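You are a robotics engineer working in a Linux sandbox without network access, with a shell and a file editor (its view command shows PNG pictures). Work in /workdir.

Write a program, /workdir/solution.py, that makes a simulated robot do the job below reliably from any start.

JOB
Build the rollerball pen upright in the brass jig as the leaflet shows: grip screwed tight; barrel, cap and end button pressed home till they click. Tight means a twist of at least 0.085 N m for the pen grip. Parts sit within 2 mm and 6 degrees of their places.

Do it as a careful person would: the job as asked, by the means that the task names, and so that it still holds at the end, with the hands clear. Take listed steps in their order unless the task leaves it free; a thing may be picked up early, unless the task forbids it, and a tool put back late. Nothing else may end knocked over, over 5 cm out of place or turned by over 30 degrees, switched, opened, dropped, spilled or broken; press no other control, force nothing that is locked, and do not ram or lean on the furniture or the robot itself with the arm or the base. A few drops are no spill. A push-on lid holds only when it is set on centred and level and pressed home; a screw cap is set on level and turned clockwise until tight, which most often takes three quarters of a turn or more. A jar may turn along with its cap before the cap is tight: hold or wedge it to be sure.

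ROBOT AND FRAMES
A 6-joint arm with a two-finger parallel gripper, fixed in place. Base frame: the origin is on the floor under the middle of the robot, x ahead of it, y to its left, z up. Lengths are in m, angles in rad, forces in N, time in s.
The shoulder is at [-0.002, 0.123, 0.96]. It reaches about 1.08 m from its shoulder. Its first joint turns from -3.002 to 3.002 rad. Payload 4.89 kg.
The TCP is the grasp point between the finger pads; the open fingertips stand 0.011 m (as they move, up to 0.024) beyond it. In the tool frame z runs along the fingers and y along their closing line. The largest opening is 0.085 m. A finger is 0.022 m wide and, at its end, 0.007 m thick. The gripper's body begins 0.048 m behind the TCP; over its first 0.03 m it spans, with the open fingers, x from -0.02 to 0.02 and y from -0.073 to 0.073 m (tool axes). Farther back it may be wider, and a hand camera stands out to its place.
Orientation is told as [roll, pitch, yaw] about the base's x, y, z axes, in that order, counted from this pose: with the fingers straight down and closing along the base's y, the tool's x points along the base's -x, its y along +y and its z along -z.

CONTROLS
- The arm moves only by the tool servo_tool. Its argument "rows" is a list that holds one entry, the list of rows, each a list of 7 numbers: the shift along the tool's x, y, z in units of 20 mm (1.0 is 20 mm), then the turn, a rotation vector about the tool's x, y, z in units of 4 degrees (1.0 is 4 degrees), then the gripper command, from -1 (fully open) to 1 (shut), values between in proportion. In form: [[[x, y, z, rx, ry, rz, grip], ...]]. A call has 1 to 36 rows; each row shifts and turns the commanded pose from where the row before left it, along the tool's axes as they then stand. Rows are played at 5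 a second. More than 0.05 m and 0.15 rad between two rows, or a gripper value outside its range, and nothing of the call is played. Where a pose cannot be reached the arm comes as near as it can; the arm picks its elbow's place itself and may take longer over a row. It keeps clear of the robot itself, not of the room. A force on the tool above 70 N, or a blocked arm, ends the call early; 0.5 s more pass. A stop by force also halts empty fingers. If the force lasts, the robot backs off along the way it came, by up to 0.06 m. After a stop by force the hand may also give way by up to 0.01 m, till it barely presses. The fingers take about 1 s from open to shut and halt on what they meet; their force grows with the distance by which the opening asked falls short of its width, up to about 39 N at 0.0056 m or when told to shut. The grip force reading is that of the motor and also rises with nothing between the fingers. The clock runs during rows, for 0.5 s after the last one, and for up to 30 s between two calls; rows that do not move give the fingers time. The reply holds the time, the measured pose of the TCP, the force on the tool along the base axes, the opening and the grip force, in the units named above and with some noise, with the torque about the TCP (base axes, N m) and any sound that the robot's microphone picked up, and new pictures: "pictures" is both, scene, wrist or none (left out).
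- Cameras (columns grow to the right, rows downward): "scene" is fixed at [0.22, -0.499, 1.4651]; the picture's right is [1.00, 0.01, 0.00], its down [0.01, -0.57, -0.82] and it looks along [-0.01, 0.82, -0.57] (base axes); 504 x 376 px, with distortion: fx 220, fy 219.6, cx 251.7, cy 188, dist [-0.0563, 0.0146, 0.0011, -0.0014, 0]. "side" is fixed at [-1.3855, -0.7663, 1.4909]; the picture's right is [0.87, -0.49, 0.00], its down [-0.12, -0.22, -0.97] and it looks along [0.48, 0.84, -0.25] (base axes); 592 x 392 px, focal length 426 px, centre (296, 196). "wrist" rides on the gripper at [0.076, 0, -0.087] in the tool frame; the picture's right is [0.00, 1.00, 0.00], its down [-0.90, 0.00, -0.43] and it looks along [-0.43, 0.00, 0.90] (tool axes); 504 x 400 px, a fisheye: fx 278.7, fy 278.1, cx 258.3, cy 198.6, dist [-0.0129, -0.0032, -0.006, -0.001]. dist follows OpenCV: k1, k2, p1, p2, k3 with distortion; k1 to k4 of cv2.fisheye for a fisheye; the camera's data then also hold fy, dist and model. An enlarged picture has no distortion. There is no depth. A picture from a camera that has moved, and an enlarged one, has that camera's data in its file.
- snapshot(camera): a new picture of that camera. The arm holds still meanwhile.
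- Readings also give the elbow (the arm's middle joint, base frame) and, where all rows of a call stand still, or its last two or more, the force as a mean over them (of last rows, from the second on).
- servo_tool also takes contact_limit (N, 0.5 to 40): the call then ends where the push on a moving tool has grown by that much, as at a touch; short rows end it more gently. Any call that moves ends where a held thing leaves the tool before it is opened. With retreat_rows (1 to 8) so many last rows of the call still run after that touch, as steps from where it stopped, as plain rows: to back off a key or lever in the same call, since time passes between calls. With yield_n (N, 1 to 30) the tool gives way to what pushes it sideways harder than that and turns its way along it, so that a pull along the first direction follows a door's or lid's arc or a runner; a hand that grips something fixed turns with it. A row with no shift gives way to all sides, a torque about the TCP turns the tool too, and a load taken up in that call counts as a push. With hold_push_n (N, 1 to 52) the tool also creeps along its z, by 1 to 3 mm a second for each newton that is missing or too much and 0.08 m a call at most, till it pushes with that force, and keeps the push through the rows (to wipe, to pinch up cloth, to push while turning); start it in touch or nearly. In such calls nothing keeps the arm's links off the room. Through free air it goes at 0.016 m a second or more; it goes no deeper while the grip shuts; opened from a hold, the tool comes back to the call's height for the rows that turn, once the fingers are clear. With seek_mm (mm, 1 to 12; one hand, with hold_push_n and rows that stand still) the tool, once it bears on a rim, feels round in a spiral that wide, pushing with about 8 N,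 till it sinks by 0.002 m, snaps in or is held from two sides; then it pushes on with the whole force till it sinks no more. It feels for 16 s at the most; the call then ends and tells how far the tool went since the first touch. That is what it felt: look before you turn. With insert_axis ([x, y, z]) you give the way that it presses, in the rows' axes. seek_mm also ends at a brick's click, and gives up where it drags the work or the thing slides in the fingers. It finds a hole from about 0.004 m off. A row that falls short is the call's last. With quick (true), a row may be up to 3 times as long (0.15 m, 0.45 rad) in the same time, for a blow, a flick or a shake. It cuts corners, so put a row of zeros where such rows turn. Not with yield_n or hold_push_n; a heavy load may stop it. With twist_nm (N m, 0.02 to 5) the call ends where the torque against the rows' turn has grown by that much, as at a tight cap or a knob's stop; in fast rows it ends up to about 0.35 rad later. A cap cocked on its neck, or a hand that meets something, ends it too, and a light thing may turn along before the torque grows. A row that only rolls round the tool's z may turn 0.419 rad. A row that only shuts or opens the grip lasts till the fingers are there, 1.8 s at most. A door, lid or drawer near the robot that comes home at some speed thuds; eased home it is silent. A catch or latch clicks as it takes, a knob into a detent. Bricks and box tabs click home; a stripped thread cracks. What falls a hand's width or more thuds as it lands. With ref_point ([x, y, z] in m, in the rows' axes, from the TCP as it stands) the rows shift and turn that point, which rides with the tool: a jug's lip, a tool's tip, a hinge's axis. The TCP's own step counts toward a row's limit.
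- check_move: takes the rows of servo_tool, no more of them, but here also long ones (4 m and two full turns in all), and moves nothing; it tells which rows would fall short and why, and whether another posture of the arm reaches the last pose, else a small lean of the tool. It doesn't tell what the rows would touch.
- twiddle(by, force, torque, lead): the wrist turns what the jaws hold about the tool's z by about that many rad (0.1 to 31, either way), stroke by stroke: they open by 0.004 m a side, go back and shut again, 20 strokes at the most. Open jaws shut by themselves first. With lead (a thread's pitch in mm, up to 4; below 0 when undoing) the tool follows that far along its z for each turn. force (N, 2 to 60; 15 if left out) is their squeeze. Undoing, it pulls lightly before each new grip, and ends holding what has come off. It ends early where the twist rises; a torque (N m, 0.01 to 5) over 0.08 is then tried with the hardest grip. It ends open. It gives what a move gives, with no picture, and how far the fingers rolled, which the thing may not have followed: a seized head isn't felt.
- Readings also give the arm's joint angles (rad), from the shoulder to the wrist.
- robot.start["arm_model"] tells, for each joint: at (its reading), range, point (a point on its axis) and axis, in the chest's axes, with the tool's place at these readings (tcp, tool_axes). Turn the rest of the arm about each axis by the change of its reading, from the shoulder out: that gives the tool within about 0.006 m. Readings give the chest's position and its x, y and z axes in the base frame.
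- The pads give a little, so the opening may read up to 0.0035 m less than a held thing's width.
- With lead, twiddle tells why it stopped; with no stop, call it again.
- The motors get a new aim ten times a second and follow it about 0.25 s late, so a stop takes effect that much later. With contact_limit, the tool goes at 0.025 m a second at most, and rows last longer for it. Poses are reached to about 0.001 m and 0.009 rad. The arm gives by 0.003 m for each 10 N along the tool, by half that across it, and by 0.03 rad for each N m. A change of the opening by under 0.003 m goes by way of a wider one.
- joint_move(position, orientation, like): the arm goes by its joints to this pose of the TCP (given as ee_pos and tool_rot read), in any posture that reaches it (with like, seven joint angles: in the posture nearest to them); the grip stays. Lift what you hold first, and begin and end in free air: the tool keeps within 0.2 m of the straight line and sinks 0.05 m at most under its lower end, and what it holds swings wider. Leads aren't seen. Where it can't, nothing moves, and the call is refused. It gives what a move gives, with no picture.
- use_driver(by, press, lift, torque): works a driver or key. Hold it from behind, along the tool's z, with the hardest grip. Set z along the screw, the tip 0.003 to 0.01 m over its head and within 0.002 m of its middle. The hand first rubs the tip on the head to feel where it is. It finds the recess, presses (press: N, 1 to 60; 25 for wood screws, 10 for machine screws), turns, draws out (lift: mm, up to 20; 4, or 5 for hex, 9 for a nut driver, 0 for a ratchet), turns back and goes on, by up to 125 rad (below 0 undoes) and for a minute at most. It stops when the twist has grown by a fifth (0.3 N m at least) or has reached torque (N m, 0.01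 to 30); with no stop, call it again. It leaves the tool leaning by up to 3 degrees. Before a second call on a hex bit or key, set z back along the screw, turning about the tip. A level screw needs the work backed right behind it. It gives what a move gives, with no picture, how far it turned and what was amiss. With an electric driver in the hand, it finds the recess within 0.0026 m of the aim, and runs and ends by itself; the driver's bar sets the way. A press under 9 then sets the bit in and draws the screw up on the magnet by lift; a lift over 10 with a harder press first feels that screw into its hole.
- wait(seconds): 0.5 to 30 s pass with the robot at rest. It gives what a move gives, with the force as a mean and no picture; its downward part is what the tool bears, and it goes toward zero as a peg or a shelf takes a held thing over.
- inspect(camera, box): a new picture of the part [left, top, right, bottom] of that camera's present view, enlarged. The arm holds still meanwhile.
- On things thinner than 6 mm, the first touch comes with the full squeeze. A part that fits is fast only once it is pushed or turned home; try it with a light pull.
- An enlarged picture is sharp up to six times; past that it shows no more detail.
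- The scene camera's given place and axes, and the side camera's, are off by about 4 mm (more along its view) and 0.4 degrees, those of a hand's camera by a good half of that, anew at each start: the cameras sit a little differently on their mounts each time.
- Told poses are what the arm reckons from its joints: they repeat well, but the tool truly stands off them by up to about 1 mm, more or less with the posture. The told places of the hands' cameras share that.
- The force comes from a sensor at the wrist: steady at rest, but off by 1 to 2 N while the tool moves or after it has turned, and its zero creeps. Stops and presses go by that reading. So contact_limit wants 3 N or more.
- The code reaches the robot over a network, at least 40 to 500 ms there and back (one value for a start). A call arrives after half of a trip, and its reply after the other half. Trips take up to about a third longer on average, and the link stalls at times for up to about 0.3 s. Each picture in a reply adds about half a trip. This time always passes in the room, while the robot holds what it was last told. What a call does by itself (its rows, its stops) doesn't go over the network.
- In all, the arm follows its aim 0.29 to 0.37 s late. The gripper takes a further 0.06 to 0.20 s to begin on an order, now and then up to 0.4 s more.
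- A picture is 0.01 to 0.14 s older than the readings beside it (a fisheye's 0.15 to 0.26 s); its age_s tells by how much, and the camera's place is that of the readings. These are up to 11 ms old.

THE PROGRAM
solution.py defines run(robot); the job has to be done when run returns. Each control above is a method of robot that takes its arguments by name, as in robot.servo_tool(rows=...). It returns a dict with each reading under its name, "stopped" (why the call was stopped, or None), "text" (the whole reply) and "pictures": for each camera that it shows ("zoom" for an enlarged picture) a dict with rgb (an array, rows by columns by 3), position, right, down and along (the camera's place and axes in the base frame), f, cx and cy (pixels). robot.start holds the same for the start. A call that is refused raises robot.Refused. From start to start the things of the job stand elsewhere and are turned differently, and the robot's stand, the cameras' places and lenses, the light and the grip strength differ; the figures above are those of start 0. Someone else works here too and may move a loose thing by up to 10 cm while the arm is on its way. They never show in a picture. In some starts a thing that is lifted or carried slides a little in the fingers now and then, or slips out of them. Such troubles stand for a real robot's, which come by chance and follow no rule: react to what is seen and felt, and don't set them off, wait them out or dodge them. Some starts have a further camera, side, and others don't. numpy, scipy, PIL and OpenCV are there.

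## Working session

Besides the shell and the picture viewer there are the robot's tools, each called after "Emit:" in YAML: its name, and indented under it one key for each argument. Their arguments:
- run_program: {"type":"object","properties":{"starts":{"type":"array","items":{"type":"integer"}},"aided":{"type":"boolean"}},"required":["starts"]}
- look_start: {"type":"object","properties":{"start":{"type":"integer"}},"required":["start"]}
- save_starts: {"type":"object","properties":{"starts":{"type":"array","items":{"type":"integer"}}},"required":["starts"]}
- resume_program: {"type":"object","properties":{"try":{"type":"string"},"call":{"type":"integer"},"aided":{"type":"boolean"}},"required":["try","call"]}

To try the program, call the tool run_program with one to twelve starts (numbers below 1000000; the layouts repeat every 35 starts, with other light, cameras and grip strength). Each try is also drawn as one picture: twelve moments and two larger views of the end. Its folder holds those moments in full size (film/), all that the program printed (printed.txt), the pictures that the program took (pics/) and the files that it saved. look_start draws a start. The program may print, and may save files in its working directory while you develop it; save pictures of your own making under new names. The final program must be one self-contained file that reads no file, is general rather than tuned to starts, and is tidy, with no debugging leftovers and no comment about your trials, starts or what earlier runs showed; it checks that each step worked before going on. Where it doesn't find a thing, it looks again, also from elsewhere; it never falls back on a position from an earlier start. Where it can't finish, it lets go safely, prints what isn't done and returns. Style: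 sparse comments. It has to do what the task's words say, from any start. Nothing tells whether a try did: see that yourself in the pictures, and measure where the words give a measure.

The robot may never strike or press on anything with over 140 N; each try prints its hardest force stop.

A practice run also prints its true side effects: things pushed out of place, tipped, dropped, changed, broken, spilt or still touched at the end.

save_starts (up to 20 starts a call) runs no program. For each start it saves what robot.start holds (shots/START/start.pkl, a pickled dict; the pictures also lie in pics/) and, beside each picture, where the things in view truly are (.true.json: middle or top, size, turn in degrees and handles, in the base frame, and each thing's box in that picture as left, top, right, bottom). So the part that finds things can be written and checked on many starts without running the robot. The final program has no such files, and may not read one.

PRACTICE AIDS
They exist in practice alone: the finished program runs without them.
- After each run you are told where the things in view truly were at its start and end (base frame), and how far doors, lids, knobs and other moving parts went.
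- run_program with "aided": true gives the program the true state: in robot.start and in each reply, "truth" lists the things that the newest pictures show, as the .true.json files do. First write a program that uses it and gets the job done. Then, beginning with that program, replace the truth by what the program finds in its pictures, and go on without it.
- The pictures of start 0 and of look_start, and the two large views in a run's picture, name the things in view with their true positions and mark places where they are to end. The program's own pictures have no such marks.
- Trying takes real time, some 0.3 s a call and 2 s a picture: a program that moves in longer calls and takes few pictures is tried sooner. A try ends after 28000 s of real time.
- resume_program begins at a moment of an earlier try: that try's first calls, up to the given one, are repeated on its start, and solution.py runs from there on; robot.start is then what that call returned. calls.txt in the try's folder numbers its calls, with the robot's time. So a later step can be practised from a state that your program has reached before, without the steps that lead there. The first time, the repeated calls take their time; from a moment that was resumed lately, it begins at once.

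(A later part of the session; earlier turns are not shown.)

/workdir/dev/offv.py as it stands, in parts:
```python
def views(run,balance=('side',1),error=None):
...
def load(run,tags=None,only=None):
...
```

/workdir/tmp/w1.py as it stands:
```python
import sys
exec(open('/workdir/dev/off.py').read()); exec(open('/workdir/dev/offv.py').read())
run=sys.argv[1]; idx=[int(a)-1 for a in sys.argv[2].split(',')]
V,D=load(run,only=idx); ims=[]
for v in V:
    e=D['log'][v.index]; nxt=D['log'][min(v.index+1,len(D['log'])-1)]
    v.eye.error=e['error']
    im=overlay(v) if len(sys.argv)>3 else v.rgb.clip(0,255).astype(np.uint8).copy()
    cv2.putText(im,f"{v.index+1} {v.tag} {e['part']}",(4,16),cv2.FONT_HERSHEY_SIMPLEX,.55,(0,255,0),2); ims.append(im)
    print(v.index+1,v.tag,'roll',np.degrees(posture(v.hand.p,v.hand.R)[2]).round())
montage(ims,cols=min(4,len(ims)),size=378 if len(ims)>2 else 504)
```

```bash
cd /workdir; python3 tmp/w1.py 038_start213 53,54,55,56,59,60,75,76 > /dev/null; cp tmp/m.png tmp/m1.png;  python3 tmp/w1.py 038_start214 67,68,69,70,79,83,84,87 >/dev/null; grep -h "trim ring" runs/038_start214/pics/*.json 2>/dev/null | head -2; python3 - <<'EOF'
import pickle
f=open('/workdir/runs/038_start214/views.pkl','rb'); i=0
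while f.peek(1):
    e=pickle.load(f); i+=1
    for t in e['truth'] or []:
        if t['name']=='trim ring' and i>65: print(i,t)
EOF
```

```text
66 {'name': 'trim ring', 'centre': [0.784, 0.427, 0.94], 'size': [0.018, 0.018, 0.004], 'yaw': -130.0, 'tilt': 0, 'foot_top_z': [0.938, 0.942], 'call': 222}
67 {'name': 'trim ring', 'centre': [0.719, 0.338, 0.908], 'size': [0.018, 0.018, 0.004], 'yaw': 180.0, 'tilt': 90, 'foot_top_z': [0.897, 0.92], 'call': 236}
68 {'name': 'trim ring', 'centre': [0.719, 0.338, 0.908], 'size': [0.018, 0.018, 0.004], 'yaw': 180.0, 'tilt': 90, 'foot_top_z': [0.897, 0.92], 'call': 238}
69 {'name': 'trim ring', 'centre': [0.719, 0.338, 0.908], 'size': [0.018, 0.018, 0.004], 'yaw': 180.0, 'tilt': 90, 'foot_top_z': [0.897, 0.92], 'call': 240}
70 {'name': 'trim ring', 'centre': [0.719, 0.338, 0.908], 'size': [0.018, 0.018, 0.004], 'yaw': 180.0, 'tilt': 90, 'foot_top_z': [0.897, 0.92], 'call': 242}
71 {'name': 'trim ring', 'centre': [0.719, 0.338, 0.908], 'size': [0.018, 0.018, 0.004], 'yaw': 180.0, 'tilt': 90, 'foot_top_z': [0.897, 0.92], 'call': 244}
72 {'name': 'trim ring', 'centre': [0.719, 0.338, 0.908], 'size': [0.018, 0.018, 0.004], 'yaw': 180.0, 'tilt': 90, 'foot_top_z': [0.897, 0.92], 'call': 246}
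73 {'name': 'trim ring', 'centre': [0.719, 0.338, 0.908], 'size': [0.018, 0.018, 0.004], 'yaw': 180.0, 'tilt': 90, 'foot_top_z': [0.897, 0.92], 'call': 248}
74 {'name': 'trim ring', 'centre': [0.719, 0.338, 0.908], 'size': [0.018, 0.018, 0.004], 'yaw': 180.0, 'tilt': 90, 'foot_top_z': [0.897, 0.92], 'call': 250}
75 {'name': 'trim ring', 'centre': [0.719, 0.338, 0.908], 'size': [0.018, 0.018, 0.004], 'yaw': 180.0, 'tilt': 90, 'foot_top_z': [0.897, 0.92], 'call': 252}
76 {'name': 'trim ring', 'centre': [0.719, 0.338, 0.908], 'size': [0.018, 0.018, 0.004], 'yaw': 180.0, 'tilt': 90, 'foot_top_z': [0.897, 0.92], 'call': 254}
77 {'name': 'trim ring', 'centre': [0.719, 0.338, 0.908], 'size': [0.018, 0.018, 0.004], 'yaw': 180.0, 'tilt': 90, 'foot_top_z': [0.897, 0.92], 'call': 256}
78 {'name': 'trim ring', 'centre': [0.719, 0.338, 0.908], 'size': [0.018, 0.018, 0.004], 'yaw': 180.0, 'tilt': 90, 'foot_top_z': [0.897, 0.92], 'call': 258}
79 {'name': 'trim ring', 'centre': [0.719, 0.338, 0.908], 'size': [0.018, 0.018, 0.004], 'yaw': 180.0, 'tilt': 90, 'foot_top_z': [0.897, 0.92], 'call': 260}
80 {'name': 'trim ring', 'centre': [0.719, 0.338, 0.908], 'size': [0.018, 0.018, 0.004], 'yaw': 180.0, 'tilt': 90, 'foot_top_z': [0.897, 0.92], 'call': 262}
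81 {'name': 'trim ring', 'centre': [0.719, 0.338, 0.908], 'size': [0.018, 0.018, 0.004], 'yaw': 180.0, 'tilt': 90, 'foot_top_z': [0.897, 0.92], 'call': 264}
82 {'name': 'trim ring', 'centre': [0.719, 0.338, 0.908], 'size': [0.018, 0.018, 0.004], 'yaw': 180.0, 'tilt': 90, 'foot_top_z': [0.897, 0.92], 'call': 266}
83 {'name': 'trim ring', 'centre': [0.719, 0.338, 0.908], 'size': [0.018, 0.018, 0.004], 'yaw': 180.0, 'tilt': 90, 'foot_top_z': [0.897, 0.92], 'call': 268}
84 {'name': 'trim ring', 'centre': [0.719, 0.338, 0.908], 'size': [0.018, 0.018, 0.004], 'yaw': 180.0, 'tilt': 90, 'foot_top_z': [0.897, 0.92], 'call': 270}
85 {'name': 'trim ring', 'centre': [0.719, 0.338, 0.908], 'size': [0.018, 0.018, 0.004], 'yaw': 180.0, 'tilt': 90, 'foot_top_z': [0.897, 0.92], 'call': 272}
86 {'name': 'trim ring', 'centre': [0.719, 0.338, 0.908], 'size': [0.018, 0.018, 0.004], 'yaw': 180.0, 'tilt': 90, 'foot_top_z': [0.897, 0.92], 'call': 274}
87 {'name': 'trim ring', 'centre': [0.719, 0.338, 0.908], 'size': [0.018, 0.018, 0.004], 'yaw': 180.0, 'tilt': 90, 'foot_top_z': [0.897, 0.92], 'call': 276}
88 {'name': 'trim ring', 'centre': [0.719, 0.338, 0.908], 'size': [0.018, 0.018, 0.004], 'yaw': 180.0, 'tilt': 90, 'foot_top_z': [0.897, 0.92], 'call': 278}
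89 {'name': 'trim ring', 'centre': [0.719, 0.338, 0.908], 'size': [0.018, 0.018, 0.004], 'yaw': 180.0, 'tilt': 90, 'foot_top_z': [0.897, 0.92], 'call': 280}
90 {'name': 'trim ring', 'centre': [0.719, 0.338, 0.908], 'size': [0.018, 0.018, 0.004], 'yaw': 180.0, 'tilt': 90, 'foot_top_z': [0.897, 0.92], 'call': 282}
91 {'name': 'trim ring', 'centre': [0.719, 0.338, 0.908], 'size': [0.018, 0.018, 0.004], 'yaw': 180.0, 'tilt': 90, 'foot_top_z': [0.897, 0.92], 'call': 285}
92 {'name': 'trim ring', 'centre': [0.719, 0.338, 0.908], 'size': [0.018, 0.018, 0.004], 'yaw': 180.0, 'tilt': 90, 'foot_top_z': [0.897, 0.92], 'call': 287}
93 {'name': 'trim ring', 'centre': [0.719, 0.338, 0.908], 'size': [0.018, 0.018, 0.004], 'yaw': 180.0, 'tilt': 90, 'foot_top_z': [0.897, 0.92], 'call': 289}
94 {'name': 'trim ring', 'centre': [0.719, 0.338, 0.908], 'size': [0.018, 0.018, 0.004], 'yaw': 180.0, 'tilt': 90, 'foot_top_z': [0.897, 0.92], 'call': 291}
95 {'name': 'trim ring', 'centre': [0.719, 0.338, 0.908], 'size': [0.018, 0.018, 0.004], 'yaw': 180.0, 'tilt': 90, 'foot_top_z': [0.897, 0.92], 'call': 293}
96 {'name': 'trim ring', 'centre': [0.719, 0.338, 0.908], 'size': [0.018, 0.018, 0.004], 'yaw': 180.0, 'tilt': 90, 'foot_top_z': [0.897, 0.92], 'call': 295}
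97 {'name': 'trim ring', 'centre': [0.719, 0.338, 0.908], 'size': [0.018, 0.018, 0.004], 'yaw': 180.0, 'tilt': 90, 'foot_top_z': [0.897, 0.92], 'call': 297}
98 {'name': 'trim ring', 'centre': [0.719, 0.338, 0.908], 'size': [0.018, 0.018, 0.004], 'yaw': 180.0, 'tilt': 90, 'foot_top_z': [0.897, 0.92], 'call': 299}
99 {'name': 'trim ring', 'centre': [0.719, 0.338, 0.908], 'size': [0.018, 0.018, 0.004], 'yaw': 180.0, 'tilt': 90, 'foot_top_z': [0.897, 0.92], 'call': 301}
100 {'name': 'trim ring', 'centre': [0.719, 0.338, 0.908], 'size': [0.018, 0.018, 0.004], 'yaw': 180.0, 'tilt': 90, 'foot_top_z': [0.897, 0.92], 'call': 303}
101 {'name': 'trim ring', 'centre': [0.719, 0.338, 0.908], 'size': [0.018, 0.018, 0.004], 'yaw': 180.0, 'tilt': 90, 'foot_top_z': [0.897, 0.92], 'call': 305}
102 {'name': 'trim ring', 'centre': [0.719, 0.338, 0.908], 'size': [0.018, 0.018, 0.004], 'yaw': 180.0, 'tilt': 90, 'foot_top_z': [0.897, 0.92], 'call': 307}
103 {'name': 'trim ring', 'centre': [0.719, 0.338, 0.908], 'size': [0.018, 0.018, 0.004], 'yaw': 180.0, 'tilt': 90, 'foot_top_z': [0.897, 0.92], 'call': 309}
104 {'name': 'trim ring', 'centre': [0.719, 0.338, 0.908], 'size': [0.018, 0.018, 0.004], 'yaw': 180.0, 'tilt': 90, 'foot_top_z': [0.897, 0.92], 'call': 311}
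105 {'name': 'trim ring', 'centre': [0.719, 0.338, 0.908], 'size': [0.018, 0.018, 0.004], 'yaw': 180.0, 'tilt': 90, 'foot_top_z': [0.897, 0.92], 'call': 313}
106 {'name': 'trim ring', 'centre': [0.719, 0.338, 0.908], 'size': [0.018, 0.018, 0.004], 'yaw': 180.0, 'tilt': 90, 'foot_top_z': [0.897, 0.92], 'call': 315}
107 {'name': 'trim ring', 'centre': [0.719, 0.338, 0.908], 'size': [0.018, 0.018, 0.004], 'yaw': 180.0, 'tilt': 90, 'foot_top_z': [0.897, 0.92], 'call': 317}
108 {'name': 'trim ring', 'centre': [0.719, 0.338, 0.908], 'size': [0.018, 0.018, 0.004], 'yaw': 180.0, 'tilt': 90, 'foot_top_z': [0.897, 0.92], 'call': 319}
109 {'name': 'trim ring', 'centre': [0.719, 0.338, 0.908], 'size': [0.018, 0.018, 0.004], 'yaw': 180.0, 'tilt': 90, 'foot_top_z': [0.897, 0.92], 'call': 321}
110 {'name': 'trim ring', 'centre': [0.719, 0.338, 0.908], 'size': [0.018, 0.018, 0.004], 'yaw': 180.0, 'tilt': 90, 'foot_top_z': [0.897, 0.92], 'call': 323}
111 {'name': 'trim ring', 'centre': [0.719, 0.338, 0.908], 'size': [0.018, 0.018, 0.004], 'yaw': 180.0, 'tilt': 90, 'foot_top_z': [0.897, 0.92], 'call': 325}
112 {'name': 'trim ring', 'centre': [0.719, 0.338, 0.908], 'size': [0.018, 0.018, 0.004], 'yaw': 180.0, 'tilt': 90, 'foot_top_z': [0.897, 0.92], 'call': 327}
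113 {'name': 'trim ring', 'centre': [0.719, 0.338, 0.908], 'size': [0.018, 0.018, 0.004], 'yaw': 180.0, 'tilt': 90, 'foot_top_z': [0.897, 0.92], 'call': 329}
114 {'name': 'trim ring', 'centre': [0.719, 0.338, 0.908], 'size': [0.018, 0.018, 0.004], 'yaw': 180.0, 'tilt': 90, 'foot_top_z': [0.897, 0.92], 'call': 331}
115 {'name': 'trim ring', 'centre': [0.719, 0.338, 0.908], 'size': [0.018, 0.018, 0.004], 'yaw': 180.0, 'tilt': 90, 'foot_top_z': [0.897, 0.92], 'call': 333}
116 {'name': 'trim ring', 'centre': [0.719, 0.338, 0.908], 'size': [0.018, 0.018, 0.004], 'yaw': 180.0, 'tilt': 90, 'foot_top_z': [0.897, 0.92], 'call': 335}
117 {'name': 'trim ring', 'centre': [0.719, 0.338, 0.908], 'size': [0.018, 0.018, 0.004], 'yaw': 180.0, 'tilt': 90, 'foot_top_z': [0.897, 0.92], 'call': 337}
118 {'name': 'trim ring', 'centre': [0.719, 0.338, 0.908], 'size': [0.018, 0.018, 0.004], 'yaw': 180.0, 'tilt': 90, 'foot_top_z': [0.897, 0.92], 'call': 339}
119 {'name': 'trim ring', 'centre': [0.719, 0.338, 0.908], 'size': [0.018, 0.018, 0.004], 'yaw': 180.0, 'tilt': 90, 'foot_top_z': [0.897, 0.92], 'call': 341}
120 {'name': 'trim ring', 'centre': [0.719, 0.338, 0.908], 'size': [0.018, 0.018, 0.004], 'yaw': 180.0, 'tilt': 90, 'foot_top_z': [0.897, 0.92], 'call': 343}
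121 {'name': 'trim ring', 'centre': [0.719, 0.338, 0.908], 'size': [0.018, 0.018, 0.004], 'yaw': 180.0, 'tilt': 90, 'foot_top_z': [0.897, 0.92], 'call': 345}
122 {'name': 'trim ring', 'centre': [0.719, 0.338, 0.908], 'size': [0.018, 0.018, 0.004], 'yaw': 180.0, 'tilt': 90, 'foot_top_z': [0.897, 0.92], 'call': 347}
123 {'name': 'trim ring', 'centre': [0.719, 0.338, 0.908], 'size': [0.018, 0.018, 0.004], 'yaw': 180.0, 'tilt': 90, 'foot_top_z': [0.897, 0.92], 'call': 349}
124 {'name': 'trim ring', 'centre': [0.719, 0.338, 0.908], 'size': [0.018, 0.018, 0.004], 'yaw': 180.0, 'tilt': 90, 'foot_top_z': [0.897, 0.92], 'call': 351}
125 {'name': 'trim ring', 'centre': [0.719, 0.338, 0.908], 'size': [0.018, 0.018, 0.004], 'yaw': 180.0, 'tilt': 90, 'foot_top_z': [0.897, 0.92], 'call': 353}
126 {'name': 'trim ring', 'centre': [0.719, 0.338, 0.908], 'size': [0.018, 0.018, 0.004], 'yaw': 180.0, 'tilt': 90, 'foot_top_z': [0.897, 0.92], 'call': 355}
127 {'name': 'trim ring', 'centre': [0.719, 0.338, 0.908], 'size': [0.018, 0.018, 0.004], 'yaw': 180.0, 'tilt': 90, 'foot_top_z': [0.897, 0.92], 'call': 357}
128 {'name': 'trim ring', 'centre': [0.719, 0.338, 0.908], 'size': [0.018, 0.018, 0.004], 'yaw': 180.0, 'tilt': 90, 'foot_top_z': [0.897, 0.92], 'call': 359}
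129 {'name': 'trim ring', 'centre': [0.719, 0.338, 0.908], 'size': [0.018, 0.018, 0.004], 'yaw': 180.0, 'tilt': 90, 'foot_top_z': [0.897, 0.92], 'call': 361}
130 {'name': 'trim ring', 'centre': [0.719, 0.338, 0.908], 'size': [0.018, 0.018, 0.004], 'yaw': 180.0, 'tilt': 90, 'foot_top_z': [0.897, 0.92], 'call': 363}
131 {'name': 'trim ring', 'centre': [0.719, 0.338, 0.908], 'size': [0.018, 0.018, 0.004], 'yaw': 180.0, 'tilt': 90, 'foot_top_z': [0.897, 0.92], 'call': 365}
132 {'name': 'trim ring', 'centre': [0.719, 0.338, 0.908], 'size': [0.018, 0.018, 0.004], 'yaw': 180.0, 'tilt': 90, 'foot_top_z': [0.897, 0.92], 'call': 367}
133 {'name': 'trim ring', 'centre': [0.719, 0.338, 0.908], 'size': [0.018, 0.018, 0.004], 'yaw': 180.0, 'tilt': 90, 'foot_top_z': [0.897, 0.92], 'call': 369}
134 {'name': 'trim ring', 'centre': [0.719, 0.338, 0.908], 'size': [0.018, 0.018, 0.004], 'yaw': 180.0, 'tilt': 90, 'foot_top_z': [0.897, 0.92], 'call': 371}
135 {'name': 'trim ring', 'centre': [0.719, 0.338, 0.908], 'size': [0.018, 0.018, 0.004], 'yaw': 180.0, 'tilt': 90, 'foot_top_z': [0.897, 0.92], 'call': 373}
136 {'name': 'trim ring', 'centre': [0.719, 0.338, 0.908], 'size': [0.018, 0.018, 0.004], 'yaw': 180.0, 'tilt': 90, 'foot_top_z': [0.897, 0.92], 'call': 375}
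137 {'name': 'trim ring', 'centre': [0.719, 0.338, 0.908], 'size': [0.018, 0.018, 0.004], 'yaw': 180.0, 'tilt': 90, 'foot_top_z': [0.897, 0.92], 'call': 377}
138 {'name': 'trim ring', 'centre': [0.719, 0.338, 0.908], 'size': [0.018, 0.018, 0.004], 'yaw': 180.0, 'tilt': 90, 'foot_top_z': [0.897, 0.92], 'call': 379}
139 {'name': 'trim ring', 'centre': [0.719, 0.338, 0.908], 'size': [0.018, 0.018, 0.004], 'yaw': 180.0, 'tilt': 90, 'foot_top_z': [0.897, 0.92], 'call': 381}
140 {'name': 'trim ring', 'centre': [0.719, 0.338, 0.908], 'size': [0.018, 0.018, 0.004], 'yaw': 180.0, 'tilt': 90, 'foot_top_z': [0.897, 0.92], 'call': 383}
141 {'name': 'trim ring', 'centre': [0.719, 0.338, 0.908], 'size': [0.018, 0.018, 0.004], 'yaw': 180.0, 'tilt': 90, 'foot_top_z': [0.897, 0.92], 'call': 385}
142 {'name': 'trim ring', 'centre': [0.719, 0.338, 0.908], 'size': [0.018, 0.018, 0.004], 'yaw': 180.0, 'tilt': 90, 'foot_top_z': [0.897, 0.92], 'call': 387}
143 {'name': 'trim ring', 'centre': [0.719, 0.338, 0.908], 'size': [0.018, 0.018, 0.004], 'yaw': 180.0, 'tilt': 90, 'foot_top_z': [0.897, 0.92], 'call': 389}
144 {'name': 'trim ring', 'centre': [0.719, 0.338, 0.908], 'size': [0.018, 0.018, 0.004], 'yaw': 180.0, 'tilt': 90, 'foot_top_z': [0.897, 0.92], 'call': 391}
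145 {'name': 'trim ring', 'centre': [0.719, 0.338, 0.908], 'size': [0.018, 0.018, 0.004], 'yaw': 180.0, 'tilt': 90, 'foot_top_z': [0.897, 0.92], 'call': 393}
146 {'name': 'trim ring', 'centre': [0.719, 0.338, 0.908], 'size': [0.018, 0.018, 0.004], 'yaw': 180.0, 'tilt': 90, 'foot_top_z': [0.897, 0.92], 'call': 395}
147 {'name': 'trim ring', 'centre': [0.719, 0.338, 0.908], 'size': [0.018, 0.018, 0.004], 'yaw': 180.0, 'tilt': 90, 'foot_top_z': [0.897, 0.92], 'call': 397}
148 {'name': 'trim ring', 'centre': [0.719, 0.338, 0.908], 'size': [0.018, 0.018, 0.004], 'yaw': 180.0, 'tilt': 90, 'foot_top_z': [0.897, 0.92], 'call': 399}
149 {'name': 'trim ring', 'centre': [0.719, 0.338, 0.908], 'size': [0.018, 0.018, 0.004], 'yaw': 180.0, 'tilt': 90, 'foot_top_z': [0.897, 0.92], 'call': 403}
150 {'name': 'trim ring', 'centre': [0.719, 0.338, 0.908], 'size': [0.018, 0.018, 0.004], 'yaw': 180.0, 'tilt': 90, 'foot_top_z': [0.897, 0.92], 'call': 405}
151 {'name': 'trim ring', 'centre': [0.719, 0.338, 0.908], 'size': [0.018, 0.018, 0.004], 'yaw': 180.0, 'tilt': 90, 'foot_top_z': [0.897, 0.92], 'call': 407}
152 {'name': 'trim ring', 'centre': [0.719, 0.338, 0.908], 'size': [0.018, 0.018, 0.004], 'yaw': 180.0, 'tilt': 90, 'foot_top_z': [0.897, 0.92], 'call': 409}
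153 {'name': 'trim ring', 'centre': [0.719, 0.338, 0.908], 'size': [0.018, 0.018, 0.004], 'yaw': 180.0, 'tilt': 90, 'foot_top_z': [0.897, 0.92], 'call': 411}
154 {'name': 'trim ring', 'centre': [0.719, 0.338, 0.908], 'size': [0.018, 0.018, 0.004], 'yaw': 180.0, 'tilt': 90, 'foot_top_z': [0.897, 0.92], 'call': 413}
155 {'name': 'trim ring', 'centre': [0.719, 0.338, 0.908], 'size': [0.018, 0.018, 0.004], 'yaw': 180.0, 'tilt': 90, 'foot_top_z': [0.897, 0.92], 'call': 415}
156 {'name': 'trim ring', 'centre': [0.719, 0.338, 0.908], 'size': [0.018, 0.018, 0.004], 'yaw': 180.0, 'tilt': 90, 'foot_top_z': [0.897, 0.92], 'call': 417}
157 {'name': 'trim ring', 'centre': [0.719, 0.338, 0.908], 'size': [0.018, 0.018, 0.004], 'yaw': 180.0, 'tilt': 90, 'foot_top_z': [0.897, 0.92], 'call': 419}
158 {'name': 'trim ring', 'centre': [0.719, 0.338, 0.908], 'size': [0.018, 0.018, 0.004], 'yaw': 180.0, 'tilt': 90, 'foot_top_z': [0.897, 0.92], 'call': 421}
159 {'name': 'trim ring', 'centre': [0.719, 0.338, 0.908], 'size': [0.018, 0.018, 0.004], 'yaw': 180.0, 'tilt': 90, 'foot_top_z': [0.897, 0.92], 'call': 423}
160 {'name': 'trim ring', 'centre': [0.719, 0.338, 0.908], 'size': [0.018, 0.018, 0.004], 'yaw': 180.0, 'tilt': 90, 'foot_top_z': [0.897, 0.92], 'call': 425}
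161 {'name': 'trim ring', 'centre': [0.719, 0.338, 0.908], 'size': [0.018, 0.018, 0.004], 'yaw': 180.0, 'tilt': 90, 'foot_top_z': [0.897, 0.92], 'call': 427}
< truncated lines 97-458 >
..., 0.004], 'yaw': 180.0, 'tilt': 90, 'foot_top_z': [0.897, 0.92], 'call': 1176}
524 {'name': 'trim ring', 'centre': [0.719, 0.338, 0.908], 'size': [0.018, 0.018, 0.004], 'yaw': 180.0, 'tilt': 90, 'foot_top_z': [0.897, 0.92], 'call': 1178}
525 {'name': 'trim ring', 'centre': [0.719, 0.338, 0.908], 'size': [0.018, 0.018, 0.004], 'yaw': 180.0, 'tilt': 90, 'foot_top_z': [0.897, 0.92], 'call': 1180}
526 {'name': 'trim ring', 'centre': [0.719, 0.338, 0.908], 'size': [0.018, 0.018, 0.004], 'yaw': 180.0, 'tilt': 90, 'foot_top_z': [0.897, 0.92], 'call': 1182}
527 {'name': 'trim ring', 'centre': [0.719, 0.338, 0.908], 'size': [0.018, 0.018, 0.004], 'yaw': 180.0, 'tilt': 90, 'foot_top_z': [0.897, 0.92], 'call': 1184}
528 {'name': 'trim ring', 'centre': [0.719, 0.338, 0.908], 'size': [0.018, 0.018, 0.004], 'yaw': 180.0, 'tilt': 90, 'foot_top_z': [0.897, 0.92], 'call': 1186}
529 {'name': 'trim ring', 'centre': [0.719, 0.338, 0.908], 'size': [0.018, 0.018, 0.004], 'yaw': 180.0, 'tilt': 90, 'foot_top_z': [0.897, 0.92], 'call': 1188}
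530 {'name': 'trim ring', 'centre': [0.719, 0.338, 0.908], 'size': [0.018, 0.018, 0.004], 'yaw': 180.0, 'tilt': 90, 'foot_top_z': [0.897, 0.92], 'call': 1190}
531 {'name': 'trim ring', 'centre': [0.719, 0.338, 0.908], 'size': [0.018, 0.018, 0.004], 'yaw': 180.0, 'tilt': 90, 'foot_top_z': [0.897, 0.92], 'call': 1192}
532 {'name': 'trim ring', 'centre': [0.719, 0.338, 0.908], 'size': [0.018, 0.018, 0.004], 'yaw': 180.0, 'tilt': 90, 'foot_top_z': [0.897, 0.92], 'call': 1194}
533 {'name': 'trim ring', 'centre': [0.719, 0.338, 0.908], 'size': [0.018, 0.018, 0.004], 'yaw': 180.0, 'tilt': 90, 'foot_top_z': [0.897, 0.92], 'call': 1196}
534 {'name': 'trim ring', 'centre': [0.719, 0.338, 0.908], 'size': [0.018, 0.018, 0.004], 'yaw': 180.0, 'tilt': 90, 'foot_top_z': [0.897, 0.92], 'call': 1198}
535 {'name': 'trim ring', 'centre': [0.719, 0.338, 0.908], 'size': [0.018, 0.018, 0.004], 'yaw': 180.0, 'tilt': 90, 'foot_top_z': [0.897, 0.92], 'call': 1200}
536 {'name': 'trim ring', 'centre': [0.719, 0.338, 0.908], 'size': [0.018, 0.018, 0.004], 'yaw': 180.0, 'tilt': 90, 'foot_top_z': [0.897, 0.92], 'call': 1202}
537 {'name': 'trim ring', 'centre': [0.719, 0.338, 0.908], 'size': [0.018, 0.018, 0.004], 'yaw': 180.0, 'tilt': 90, 'foot_top_z': [0.897, 0.92], 'call': 1206}
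538 {'name': 'trim ring', 'centre': [0.719, 0.338, 0.908], 'size': [0.018, 0.018, 0.004], 'yaw': 180.0, 'tilt': 90, 'foot_top_z': [0.897, 0.92], 'call': 1208}
539 {'name': 'trim ring', 'centre': [0.719, 0.338, 0.908], 'size': [0.018, 0.018, 0.004], 'yaw': 180.0, 'tilt': 90, 'foot_top_z': [0.897, 0.92], 'call': 1210}
540 {'name': 'trim ring', 'centre': [0.719, 0.338, 0.908], 'size': [0.018, 0.018, 0.004], 'yaw': 180.0, 'tilt': 90, 'foot_top_z': [0.897, 0.92], 'call': 1212}
541 {'name': 'trim ring', 'centre': [0.719, 0.338, 0.908], 'size': [0.018, 0.018, 0.004], 'yaw': 180.0, 'tilt': 90, 'foot_top_z': [0.897, 0.92], 'call': 1214}
542 {'name': 'trim ring', 'centre': [0.719, 0.338, 0.908], 'size': [0.018, 0.018, 0.004], 'yaw': 180.0, 'tilt': 90, 'foot_top_z': [0.897, 0.92], 'call': 1216}
543 {'name': 'trim ring', 'centre': [0.719, 0.338, 0.908], 'size': [0.018, 0.018, 0.004], 'yaw': 180.0, 'tilt': 90, 'foot_top_z': [0.897, 0.92], 'call': 1218}
544 {'name': 'trim ring', 'centre': [0.719, 0.338, 0.908], 'size': [0.018, 0.018, 0.004], 'yaw': 180.0, 'tilt': 90, 'foot_top_z': [0.897, 0.92], 'call': 1220}
545 {'name': 'trim ring', 'centre': [0.719, 0.338, 0.908], 'size': [0.018, 0.018, 0.004], 'yaw': 180.0, 'tilt': 90, 'foot_top_z': [0.897, 0.92], 'call': 1222}
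546 {'name': 'trim ring', 'centre': [0.719, 0.338, 0.908], 'size': [0.018, 0.018, 0.004], 'yaw': 180.0, 'tilt': 90, 'foot_top_z': [0.897, 0.92], 'call': 1224}
547 {'name': 'trim ring', 'centre': [0.719, 0.338, 0.908], 'size': [0.018, 0.018, 0.004], 'yaw': 180.0, 'tilt': 90, 'foot_top_z': [0.897, 0.92], 'call': 1226}
548 {'name': 'trim ring', 'centre': [0.719, 0.338, 0.908], 'size': [0.018, 0.018, 0.004], 'yaw': 180.0, 'tilt': 90, 'foot_top_z': [0.897, 0.92], 'call': 1228}
549 {'name': 'trim ring', 'centre': [0.719, 0.338, 0.908], 'size': [0.018, 0.018, 0.004], 'yaw': 180.0, 'tilt': 90, 'foot_top_z': [0.897, 0.92], 'call': 1230}
550 {'name': 'trim ring', 'centre': [0.719, 0.338, 0.908], 'size': [0.018, 0.018, 0.004], 'yaw': 180.0, 'tilt': 90, 'foot_top_z': [0.897, 0.92], 'call': 1232}
551 {'name': 'trim ring', 'centre': [0.719, 0.338, 0.908], 'size': [0.018, 0.018, 0.004], 'yaw': 180.0, 'tilt': 90, 'foot_top_z': [0.897, 0.92], 'call': 1234}
552 {'name': 'trim ring', 'centre': [0.719, 0.338, 0.908], 'size': [0.018, 0.018, 0.004], 'yaw': 180.0, 'tilt': 90, 'foot_top_z': [0.897, 0.92], 'call': 1236}
553 {'name': 'trim ring', 'centre': [0.719, 0.338, 0.908], 'size': [0.018, 0.018, 0.004], 'yaw': 180.0, 'tilt': 90, 'foot_top_z': [0.897, 0.92], 'call': 1238}
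554 {'name': 'trim ring', 'centre': [0.719, 0.338, 0.908], 'size': [0.018, 0.018, 0.004], 'yaw': 180.0, 'tilt': 90, 'foot_top_z': [0.897, 0.92], 'call': 1240}
555 {'name': 'trim ring', 'centre': [0.719, 0.338, 0.908], 'size': [0.018, 0.018, 0.004], 'yaw': 180.0, 'tilt': 90, 'foot_top_z': [0.897, 0.92], 'call': 1242}
556 {'name': 'trim ring', 'centre': [0.719, 0.338, 0.908], 'size': [0.018, 0.018, 0.004], 'yaw': 180.0, 'tilt': 90, 'foot_top_z': [0.897, 0.92], 'call': 1244}
557 {'name': 'trim ring', 'centre': [0.719, 0.338, 0.908], 'size': [0.018, 0.018, 0.004], 'yaw': 180.0, 'tilt': 90, 'foot_top_z': [0.897, 0.92], 'call': 1246}
558 {'name': 'trim ring', 'centre': [0.719, 0.338, 0.908], 'size': [0.018, 0.018, 0.004], 'yaw': 180.0, 'tilt': 90, 'foot_top_z': [0.897, 0.92], 'call': 1248}
559 {'name': 'trim ring', 'centre': [0.719, 0.338, 0.908], 'size': [0.018, 0.018, 0.004], 'yaw': 180.0, 'tilt': 90, 'foot_top_z': [0.897, 0.92], 'call': 1250}
560 {'name': 'trim ring', 'centre': [0.719, 0.338, 0.908], 'size': [0.018, 0.018, 0.004], 'yaw': 180.0, 'tilt': 90, 'foot_top_z': [0.897, 0.92], 'call': 1252}
561 {'name': 'trim ring', 'centre': [0.719, 0.338, 0.908], 'size': [0.018, 0.018, 0.004], 'yaw': 180.0, 'tilt': 90, 'foot_top_z': [0.897, 0.92], 'call': 1254}
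562 {'name': 'trim ring', 'centre': [0.719, 0.338, 0.908], 'size': [0.018, 0.018, 0.004], 'yaw': 180.0, 'tilt': 90, 'foot_top_z': [0.897, 0.92], 'call': 1256}
563 {'name': 'trim ring', 'centre': [0.719, 0.338, 0.908], 'size': [0.018, 0.018, 0.004], 'yaw': 180.0, 'tilt': 90, 'foot_top_z': [0.897, 0.92], 'call': 1258}
564 {'name': 'trim ring', 'centre': [0.719, 0.338, 0.908], 'size': [0.018, 0.018, 0.004], 'yaw': 180.0, 'tilt': 90, 'foot_top_z': [0.897, 0.92], 'call': 1260}
565 {'name': 'trim ring', 'centre': [0.719, 0.338, 0.908], 'size': [0.018, 0.018, 0.004], 'yaw': 180.0, 'tilt': 90, 'foot_top_z': [0.897, 0.92], 'call': 1262}
566 {'name': 'trim ring', 'centre': [0.719, 0.338, 0.908], 'size': [0.018, 0.018, 0.004], 'yaw': 180.0, 'tilt': 90, 'foot_top_z': [0.897, 0.92], 'call': 1264}
567 {'name': 'trim ring', 'centre': [0.719, 0.338, 0.908], 'size': [0.018, 0.018, 0.004], 'yaw': 180.0, 'tilt': 90, 'foot_top_z': [0.897, 0.92], 'call': 1266}
568 {'name': 'trim ring', 'centre': [0.719, 0.338, 0.908], 'size': [0.018, 0.018, 0.004], 'yaw': 180.0, 'tilt': 90, 'foot_top_z': [0.897, 0.92], 'call': 1268}
569 {'name': 'trim ring', 'centre': [0.719, 0.338, 0.908], 'size': [0.018, 0.018, 0.004], 'yaw': 180.0, 'tilt': 90, 'foot_top_z': [0.897, 0.92], 'call': 1271}
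570 {'name': 'trim ring', 'centre': [0.719, 0.338, 0.908], 'size': [0.018, 0.018, 0.004], 'yaw': 180.0, 'tilt': 90, 'foot_top_z': [0.897, 0.92], 'call': 1273}
571 {'name': 'trim ring', 'centre': [0.719, 0.338, 0.908], 'size': [0.018, 0.018, 0.004], 'yaw': 180.0, 'tilt': 90, 'foot_top_z': [0.897, 0.92], 'call': 1275}
572 {'name': 'trim ring', 'centre': [0.719, 0.338, 0.908], 'size': [0.018, 0.018, 0.004], 'yaw': 180.0, 'tilt': 90, 'foot_top_z': [0.897, 0.92], 'call': 1277}
573 {'name': 'trim ring', 'centre': [0.719, 0.338, 0.908], 'size': [0.018, 0.018, 0.004], 'yaw': 180.0, 'tilt': 90, 'foot_top_z': [0.897, 0.92], 'call': 1279}
574 {'name': 'trim ring', 'centre': [0.719, 0.338, 0.908], 'size': [0.018, 0.018, 0.004], 'yaw': 180.0, 'tilt': 90, 'foot_top_z': [0.897, 0.92], 'call': 1281}
575 {'name': 'trim ring', 'centre': [0.719, 0.338, 0.908], 'size': [0.018, 0.018, 0.004], 'yaw': 180.0, 'tilt': 90, 'foot_top_z': [0.897, 0.92], 'call': 1283}
576 {'name': 'trim ring', 'centre': [0.719, 0.338, 0.908], 'size': [0.018, 0.018, 0.004], 'yaw': 180.0, 'tilt': 90, 'foot_top_z': [0.897, 0.92], 'call': 1285}
577 {'name': 'trim ring', 'centre': [0.719, 0.338, 0.908], 'size': [0.018, 0.018, 0.004], 'yaw': 180.0, 'tilt': 90, 'foot_top_z': [0.897, 0.92], 'call': 1287}
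578 {'name': 'trim ring', 'centre': [0.719, 0.338, 0.908], 'size': [0.018, 0.018, 0.004], 'yaw': 180.0, 'tilt': 90, 'foot_top_z': [0.897, 0.92], 'call': 1289}
579 {'name': 'trim ring', 'centre': [0.719, 0.338, 0.908], 'size': [0.018, 0.018, 0.004], 'yaw': 180.0, 'tilt': 90, 'foot_top_z': [0.897, 0.92], 'call': 1291}
580 {'name': 'trim ring', 'centre': [0.719, 0.338, 0.908], 'size': [0.018, 0.018, 0.004], 'yaw': 180.0, 'tilt': 90, 'foot_top_z': [0.897, 0.92], 'call': 1293}
581 {'name': 'trim ring', 'centre': [0.719, 0.338, 0.908], 'size': [0.018, 0.018, 0.004], 'yaw': 180.0, 'tilt': 90, 'foot_top_z': [0.897, 0.92], 'call': 1295}
582 {'name': 'trim ring', 'centre': [0.719, 0.338, 0.908], 'size': [0.018, 0.018, 0.004], 'yaw': 180.0, 'tilt': 90, 'foot_top_z': [0.897, 0.92], 'call': 1297}
583 {'name': 'trim ring', 'centre': [0.719, 0.338, 0.908], 'size': [0.018, 0.018, 0.004], 'yaw': 180.0, 'tilt': 90, 'foot_top_z': [0.897, 0.92], 'call': 1299}
584 {'name': 'trim ring', 'centre': [0.719, 0.338, 0.908], 'size': [0.018, 0.018, 0.004], 'yaw': 180.0, 'tilt': 90, 'foot_top_z': [0.897, 0.92], 'call': 1301}
585 {'name': 'trim ring', 'centre': [0.719, 0.338, 0.908], 'size': [0.018, 0.018, 0.004], 'yaw': 180.0, 'tilt': 90, 'foot_top_z': [0.897, 0.92], 'call': 1303}
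586 {'name': 'trim ring', 'centre': [0.719, 0.338, 0.908], 'size': [0.018, 0.018, 0.004], 'yaw': 180.0, 'tilt': 90, 'foot_top_z': [0.897, 0.92], 'call': 1305}
587 {'name': 'trim ring', 'centre': [0.719, 0.338, 0.908], 'size': [0.018, 0.018, 0.004], 'yaw': 180.0, 'tilt': 90, 'foot_top_z': [0.897, 0.92], 'call': 1307}
588 {'name': 'trim ring', 'centre': [0.719, 0.338, 0.908], 'size': [0.018, 0.018, 0.004], 'yaw': 180.0, 'tilt': 90, 'foot_top_z': [0.897, 0.92], 'call': 1309}
589 {'name': 'trim ring', 'centre': [0.719, 0.338, 0.908], 'size': [0.018, 0.018, 0.004], 'yaw': 180.0, 'tilt': 90, 'foot_top_z': [0.897, 0.92], 'call': 1311}
590 {'name': 'trim ring', 'centre': [0.719, 0.338, 0.908], 'size': [0.018, 0.018, 0.004], 'yaw': 180.0, 'tilt': 90, 'foot_top_z': [0.897, 0.92], 'call': 1313}
591 {'name': 'trim ring', 'centre': [0.719, 0.338, 0.908], 'size': [0.018, 0.018, 0.004], 'yaw': 180.0, 'tilt': 90, 'foot_top_z': [0.897, 0.92], 'call': 1315}
592 {'name': 'trim ring', 'centre': [0.719, 0.338, 0.908], 'size': [0.018, 0.018, 0.004], 'yaw': 180.0, 'tilt': 90, 'foot_top_z': [0.897, 0.92], 'call': 1317}
593 {'name': 'trim ring', 'centre': [0.719, 0.338, 0.908], 'size': [0.018, 0.018, 0.004], 'yaw': 180.0, 'tilt': 90, 'foot_top_z': [0.897, 0.92], 'call': 1319}
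594 {'name': 'trim ring', 'centre': [0.719, 0.338, 0.908], 'size': [0.018, 0.018, 0.004], 'yaw': 180.0, 'tilt': 90, 'foot_top_z': [0.897, 0.92], 'call': 1321}
595 {'name': 'trim ring', 'centre': [0.719, 0.338, 0.908], 'size': [0.018, 0.018, 0.004], 'yaw': 180.0, 'tilt': 90, 'foot_top_z': [0.897, 0.92], 'call': 1323}
596 {'name': 'trim ring', 'centre': [0.719, 0.338, 0.908], 'size': [0.018, 0.018, 0.004], 'yaw': 180.0, 'tilt': 90, 'foot_top_z': [0.897, 0.92], 'call': 1325}
597 {'name': 'trim ring', 'centre': [0.719, 0.338, 0.908], 'size': [0.018, 0.018, 0.004], 'yaw': 180.0, 'tilt': 90, 'foot_top_z': [0.897, 0.92], 'call': 1327}
598 {'name': 'trim ring', 'centre': [0.719, 0.338, 0.908], 'size': [0.018, 0.018, 0.004], 'yaw': 180.0, 'tilt': 90, 'foot_top_z': [0.897, 0.92], 'call': 1329}
599 {'name': 'trim ring', 'centre': [0.719, 0.338, 0.908], 'size': [0.018, 0.018, 0.004], 'yaw': 180.0, 'tilt': 90, 'foot_top_z': [0.897, 0.92], 'call': 1331}
600 {'name': 'trim ring', 'centre': [0.719, 0.338, 0.908], 'size': [0.018, 0.018, 0.004], 'yaw': 180.0, 'tilt': 90, 'foot_top_z': [0.897, 0.92], 'call': 1333}
601 {'name': 'trim ring', 'centre': [0.719, 0.338, 0.908], 'size': [0.018, 0.018, 0.004], 'yaw': 180.0, 'tilt': 90, 'foot_top_z': [0.897, 0.92], 'call': 1335}
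602 {'name': 'trim ring', 'centre': [0.719, 0.338, 0.908], 'size': [0.018, 0.018, 0.004], 'yaw': 180.0, 'tilt': 90, 'foot_top_z': [0.897, 0.92], 'call': 1337}
603 {'name': 'trim ring', 'centre': [0.719, 0.338, 0.908], 'size': [0.018, 0.018, 0.004], 'yaw': 180.0, 'tilt': 90, 'foot_top_z': [0.897, 0.92], 'call': 1339}
604 {'name': 'trim ring', 'centre': [0.719, 0.338, 0.908], 'size': [0.018, 0.018, 0.004], 'yaw': 180.0, 'tilt': 90, 'foot_top_z': [0.897, 0.92], 'call': 1341}
605 {'name': 'trim ring', 'centre': [0.719, 0.338, 0.908], 'size': [0.018, 0.018, 0.004], 'yaw': 180.0, 'tilt': 90, 'foot_top_z': [0.897, 0.92], 'call': 1343}
606 {'name': 'trim ring', 'centre': [0.719, 0.338, 0.908], 'size': [0.018, 0.018, 0.004], 'yaw': 180.0, 'tilt': 90, 'foot_top_z': [0.897, 0.92], 'call': 1345}
607 {'name': 'trim ring', 'centre': [0.719, 0.338, 0.908], 'size': [0.018, 0.018, 0.004], 'yaw': 180.0, 'tilt': 90, 'foot_top_z': [0.897, 0.92], 'call': 1347}
608 {'name': 'trim ring', 'centre': [0.719, 0.338, 0.908], 'size': [0.018, 0.018, 0.004], 'yaw': 180.0, 'tilt': 90, 'foot_top_z': [0.897, 0.92], 'call': 1349}
609 {'name': 'trim ring', 'centre': [0.719, 0.338, 0.908], 'size': [0.018, 0.018, 0.004], 'yaw': 180.0, 'tilt': 90, 'foot_top_z': [0.897, 0.92], 'call': 1351}
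610 {'name': 'trim ring', 'centre': [0.719, 0.338, 0.908], 'size': [0.018, 0.018, 0.004], 'yaw': 180.0, 'tilt': 90, 'foot_top_z': [0.897, 0.92], 'call': 1353}
611 {'name': 'trim ring', 'centre': [0.719, 0.338, 0.908], 'size': [0.018, 0.018, 0.004], 'yaw': 180.0, 'tilt': 90, 'foot_top_z': [0.897, 0.92], 'call': 1355}
612 {'name': 'trim ring', 'centre': [0.719, 0.338, 0.908], 'size': [0.018, 0.018, 0.004], 'yaw': 180.0, 'tilt': 90, 'foot_top_z': [0.897, 0.92], 'call': 1357}
613 {'name': 'trim ring', 'centre': [0.719, 0.338, 0.908], 'size': [0.018, 0.018, 0.004], 'yaw': 180.0, 'tilt': 90, 'foot_top_z': [0.897, 0.92], 'call': 1359}
614 {'name': 'trim ring', 'centre': [0.719, 0.338, 0.908], 'size': [0.018, 0.018, 0.004], 'yaw': 180.0, 'tilt': 90, 'foot_top_z': [0.897, 0.92], 'call': 1361}
615 {'name': 'trim ring', 'centre': [0.719, 0.338, 0.908], 'size': [0.018, 0.018, 0.004], 'yaw': 180.0, 'tilt': 90, 'foot_top_z': [0.897, 0.92], 'call': 1363}
616 {'name': 'trim ring', 'centre': [0.719, 0.338, 0.908], 'size': [0.018, 0.018, 0.004], 'yaw': 180.0, 'tilt': 90, 'foot_top_z': [0.897, 0.92], 'call': 1365}
```

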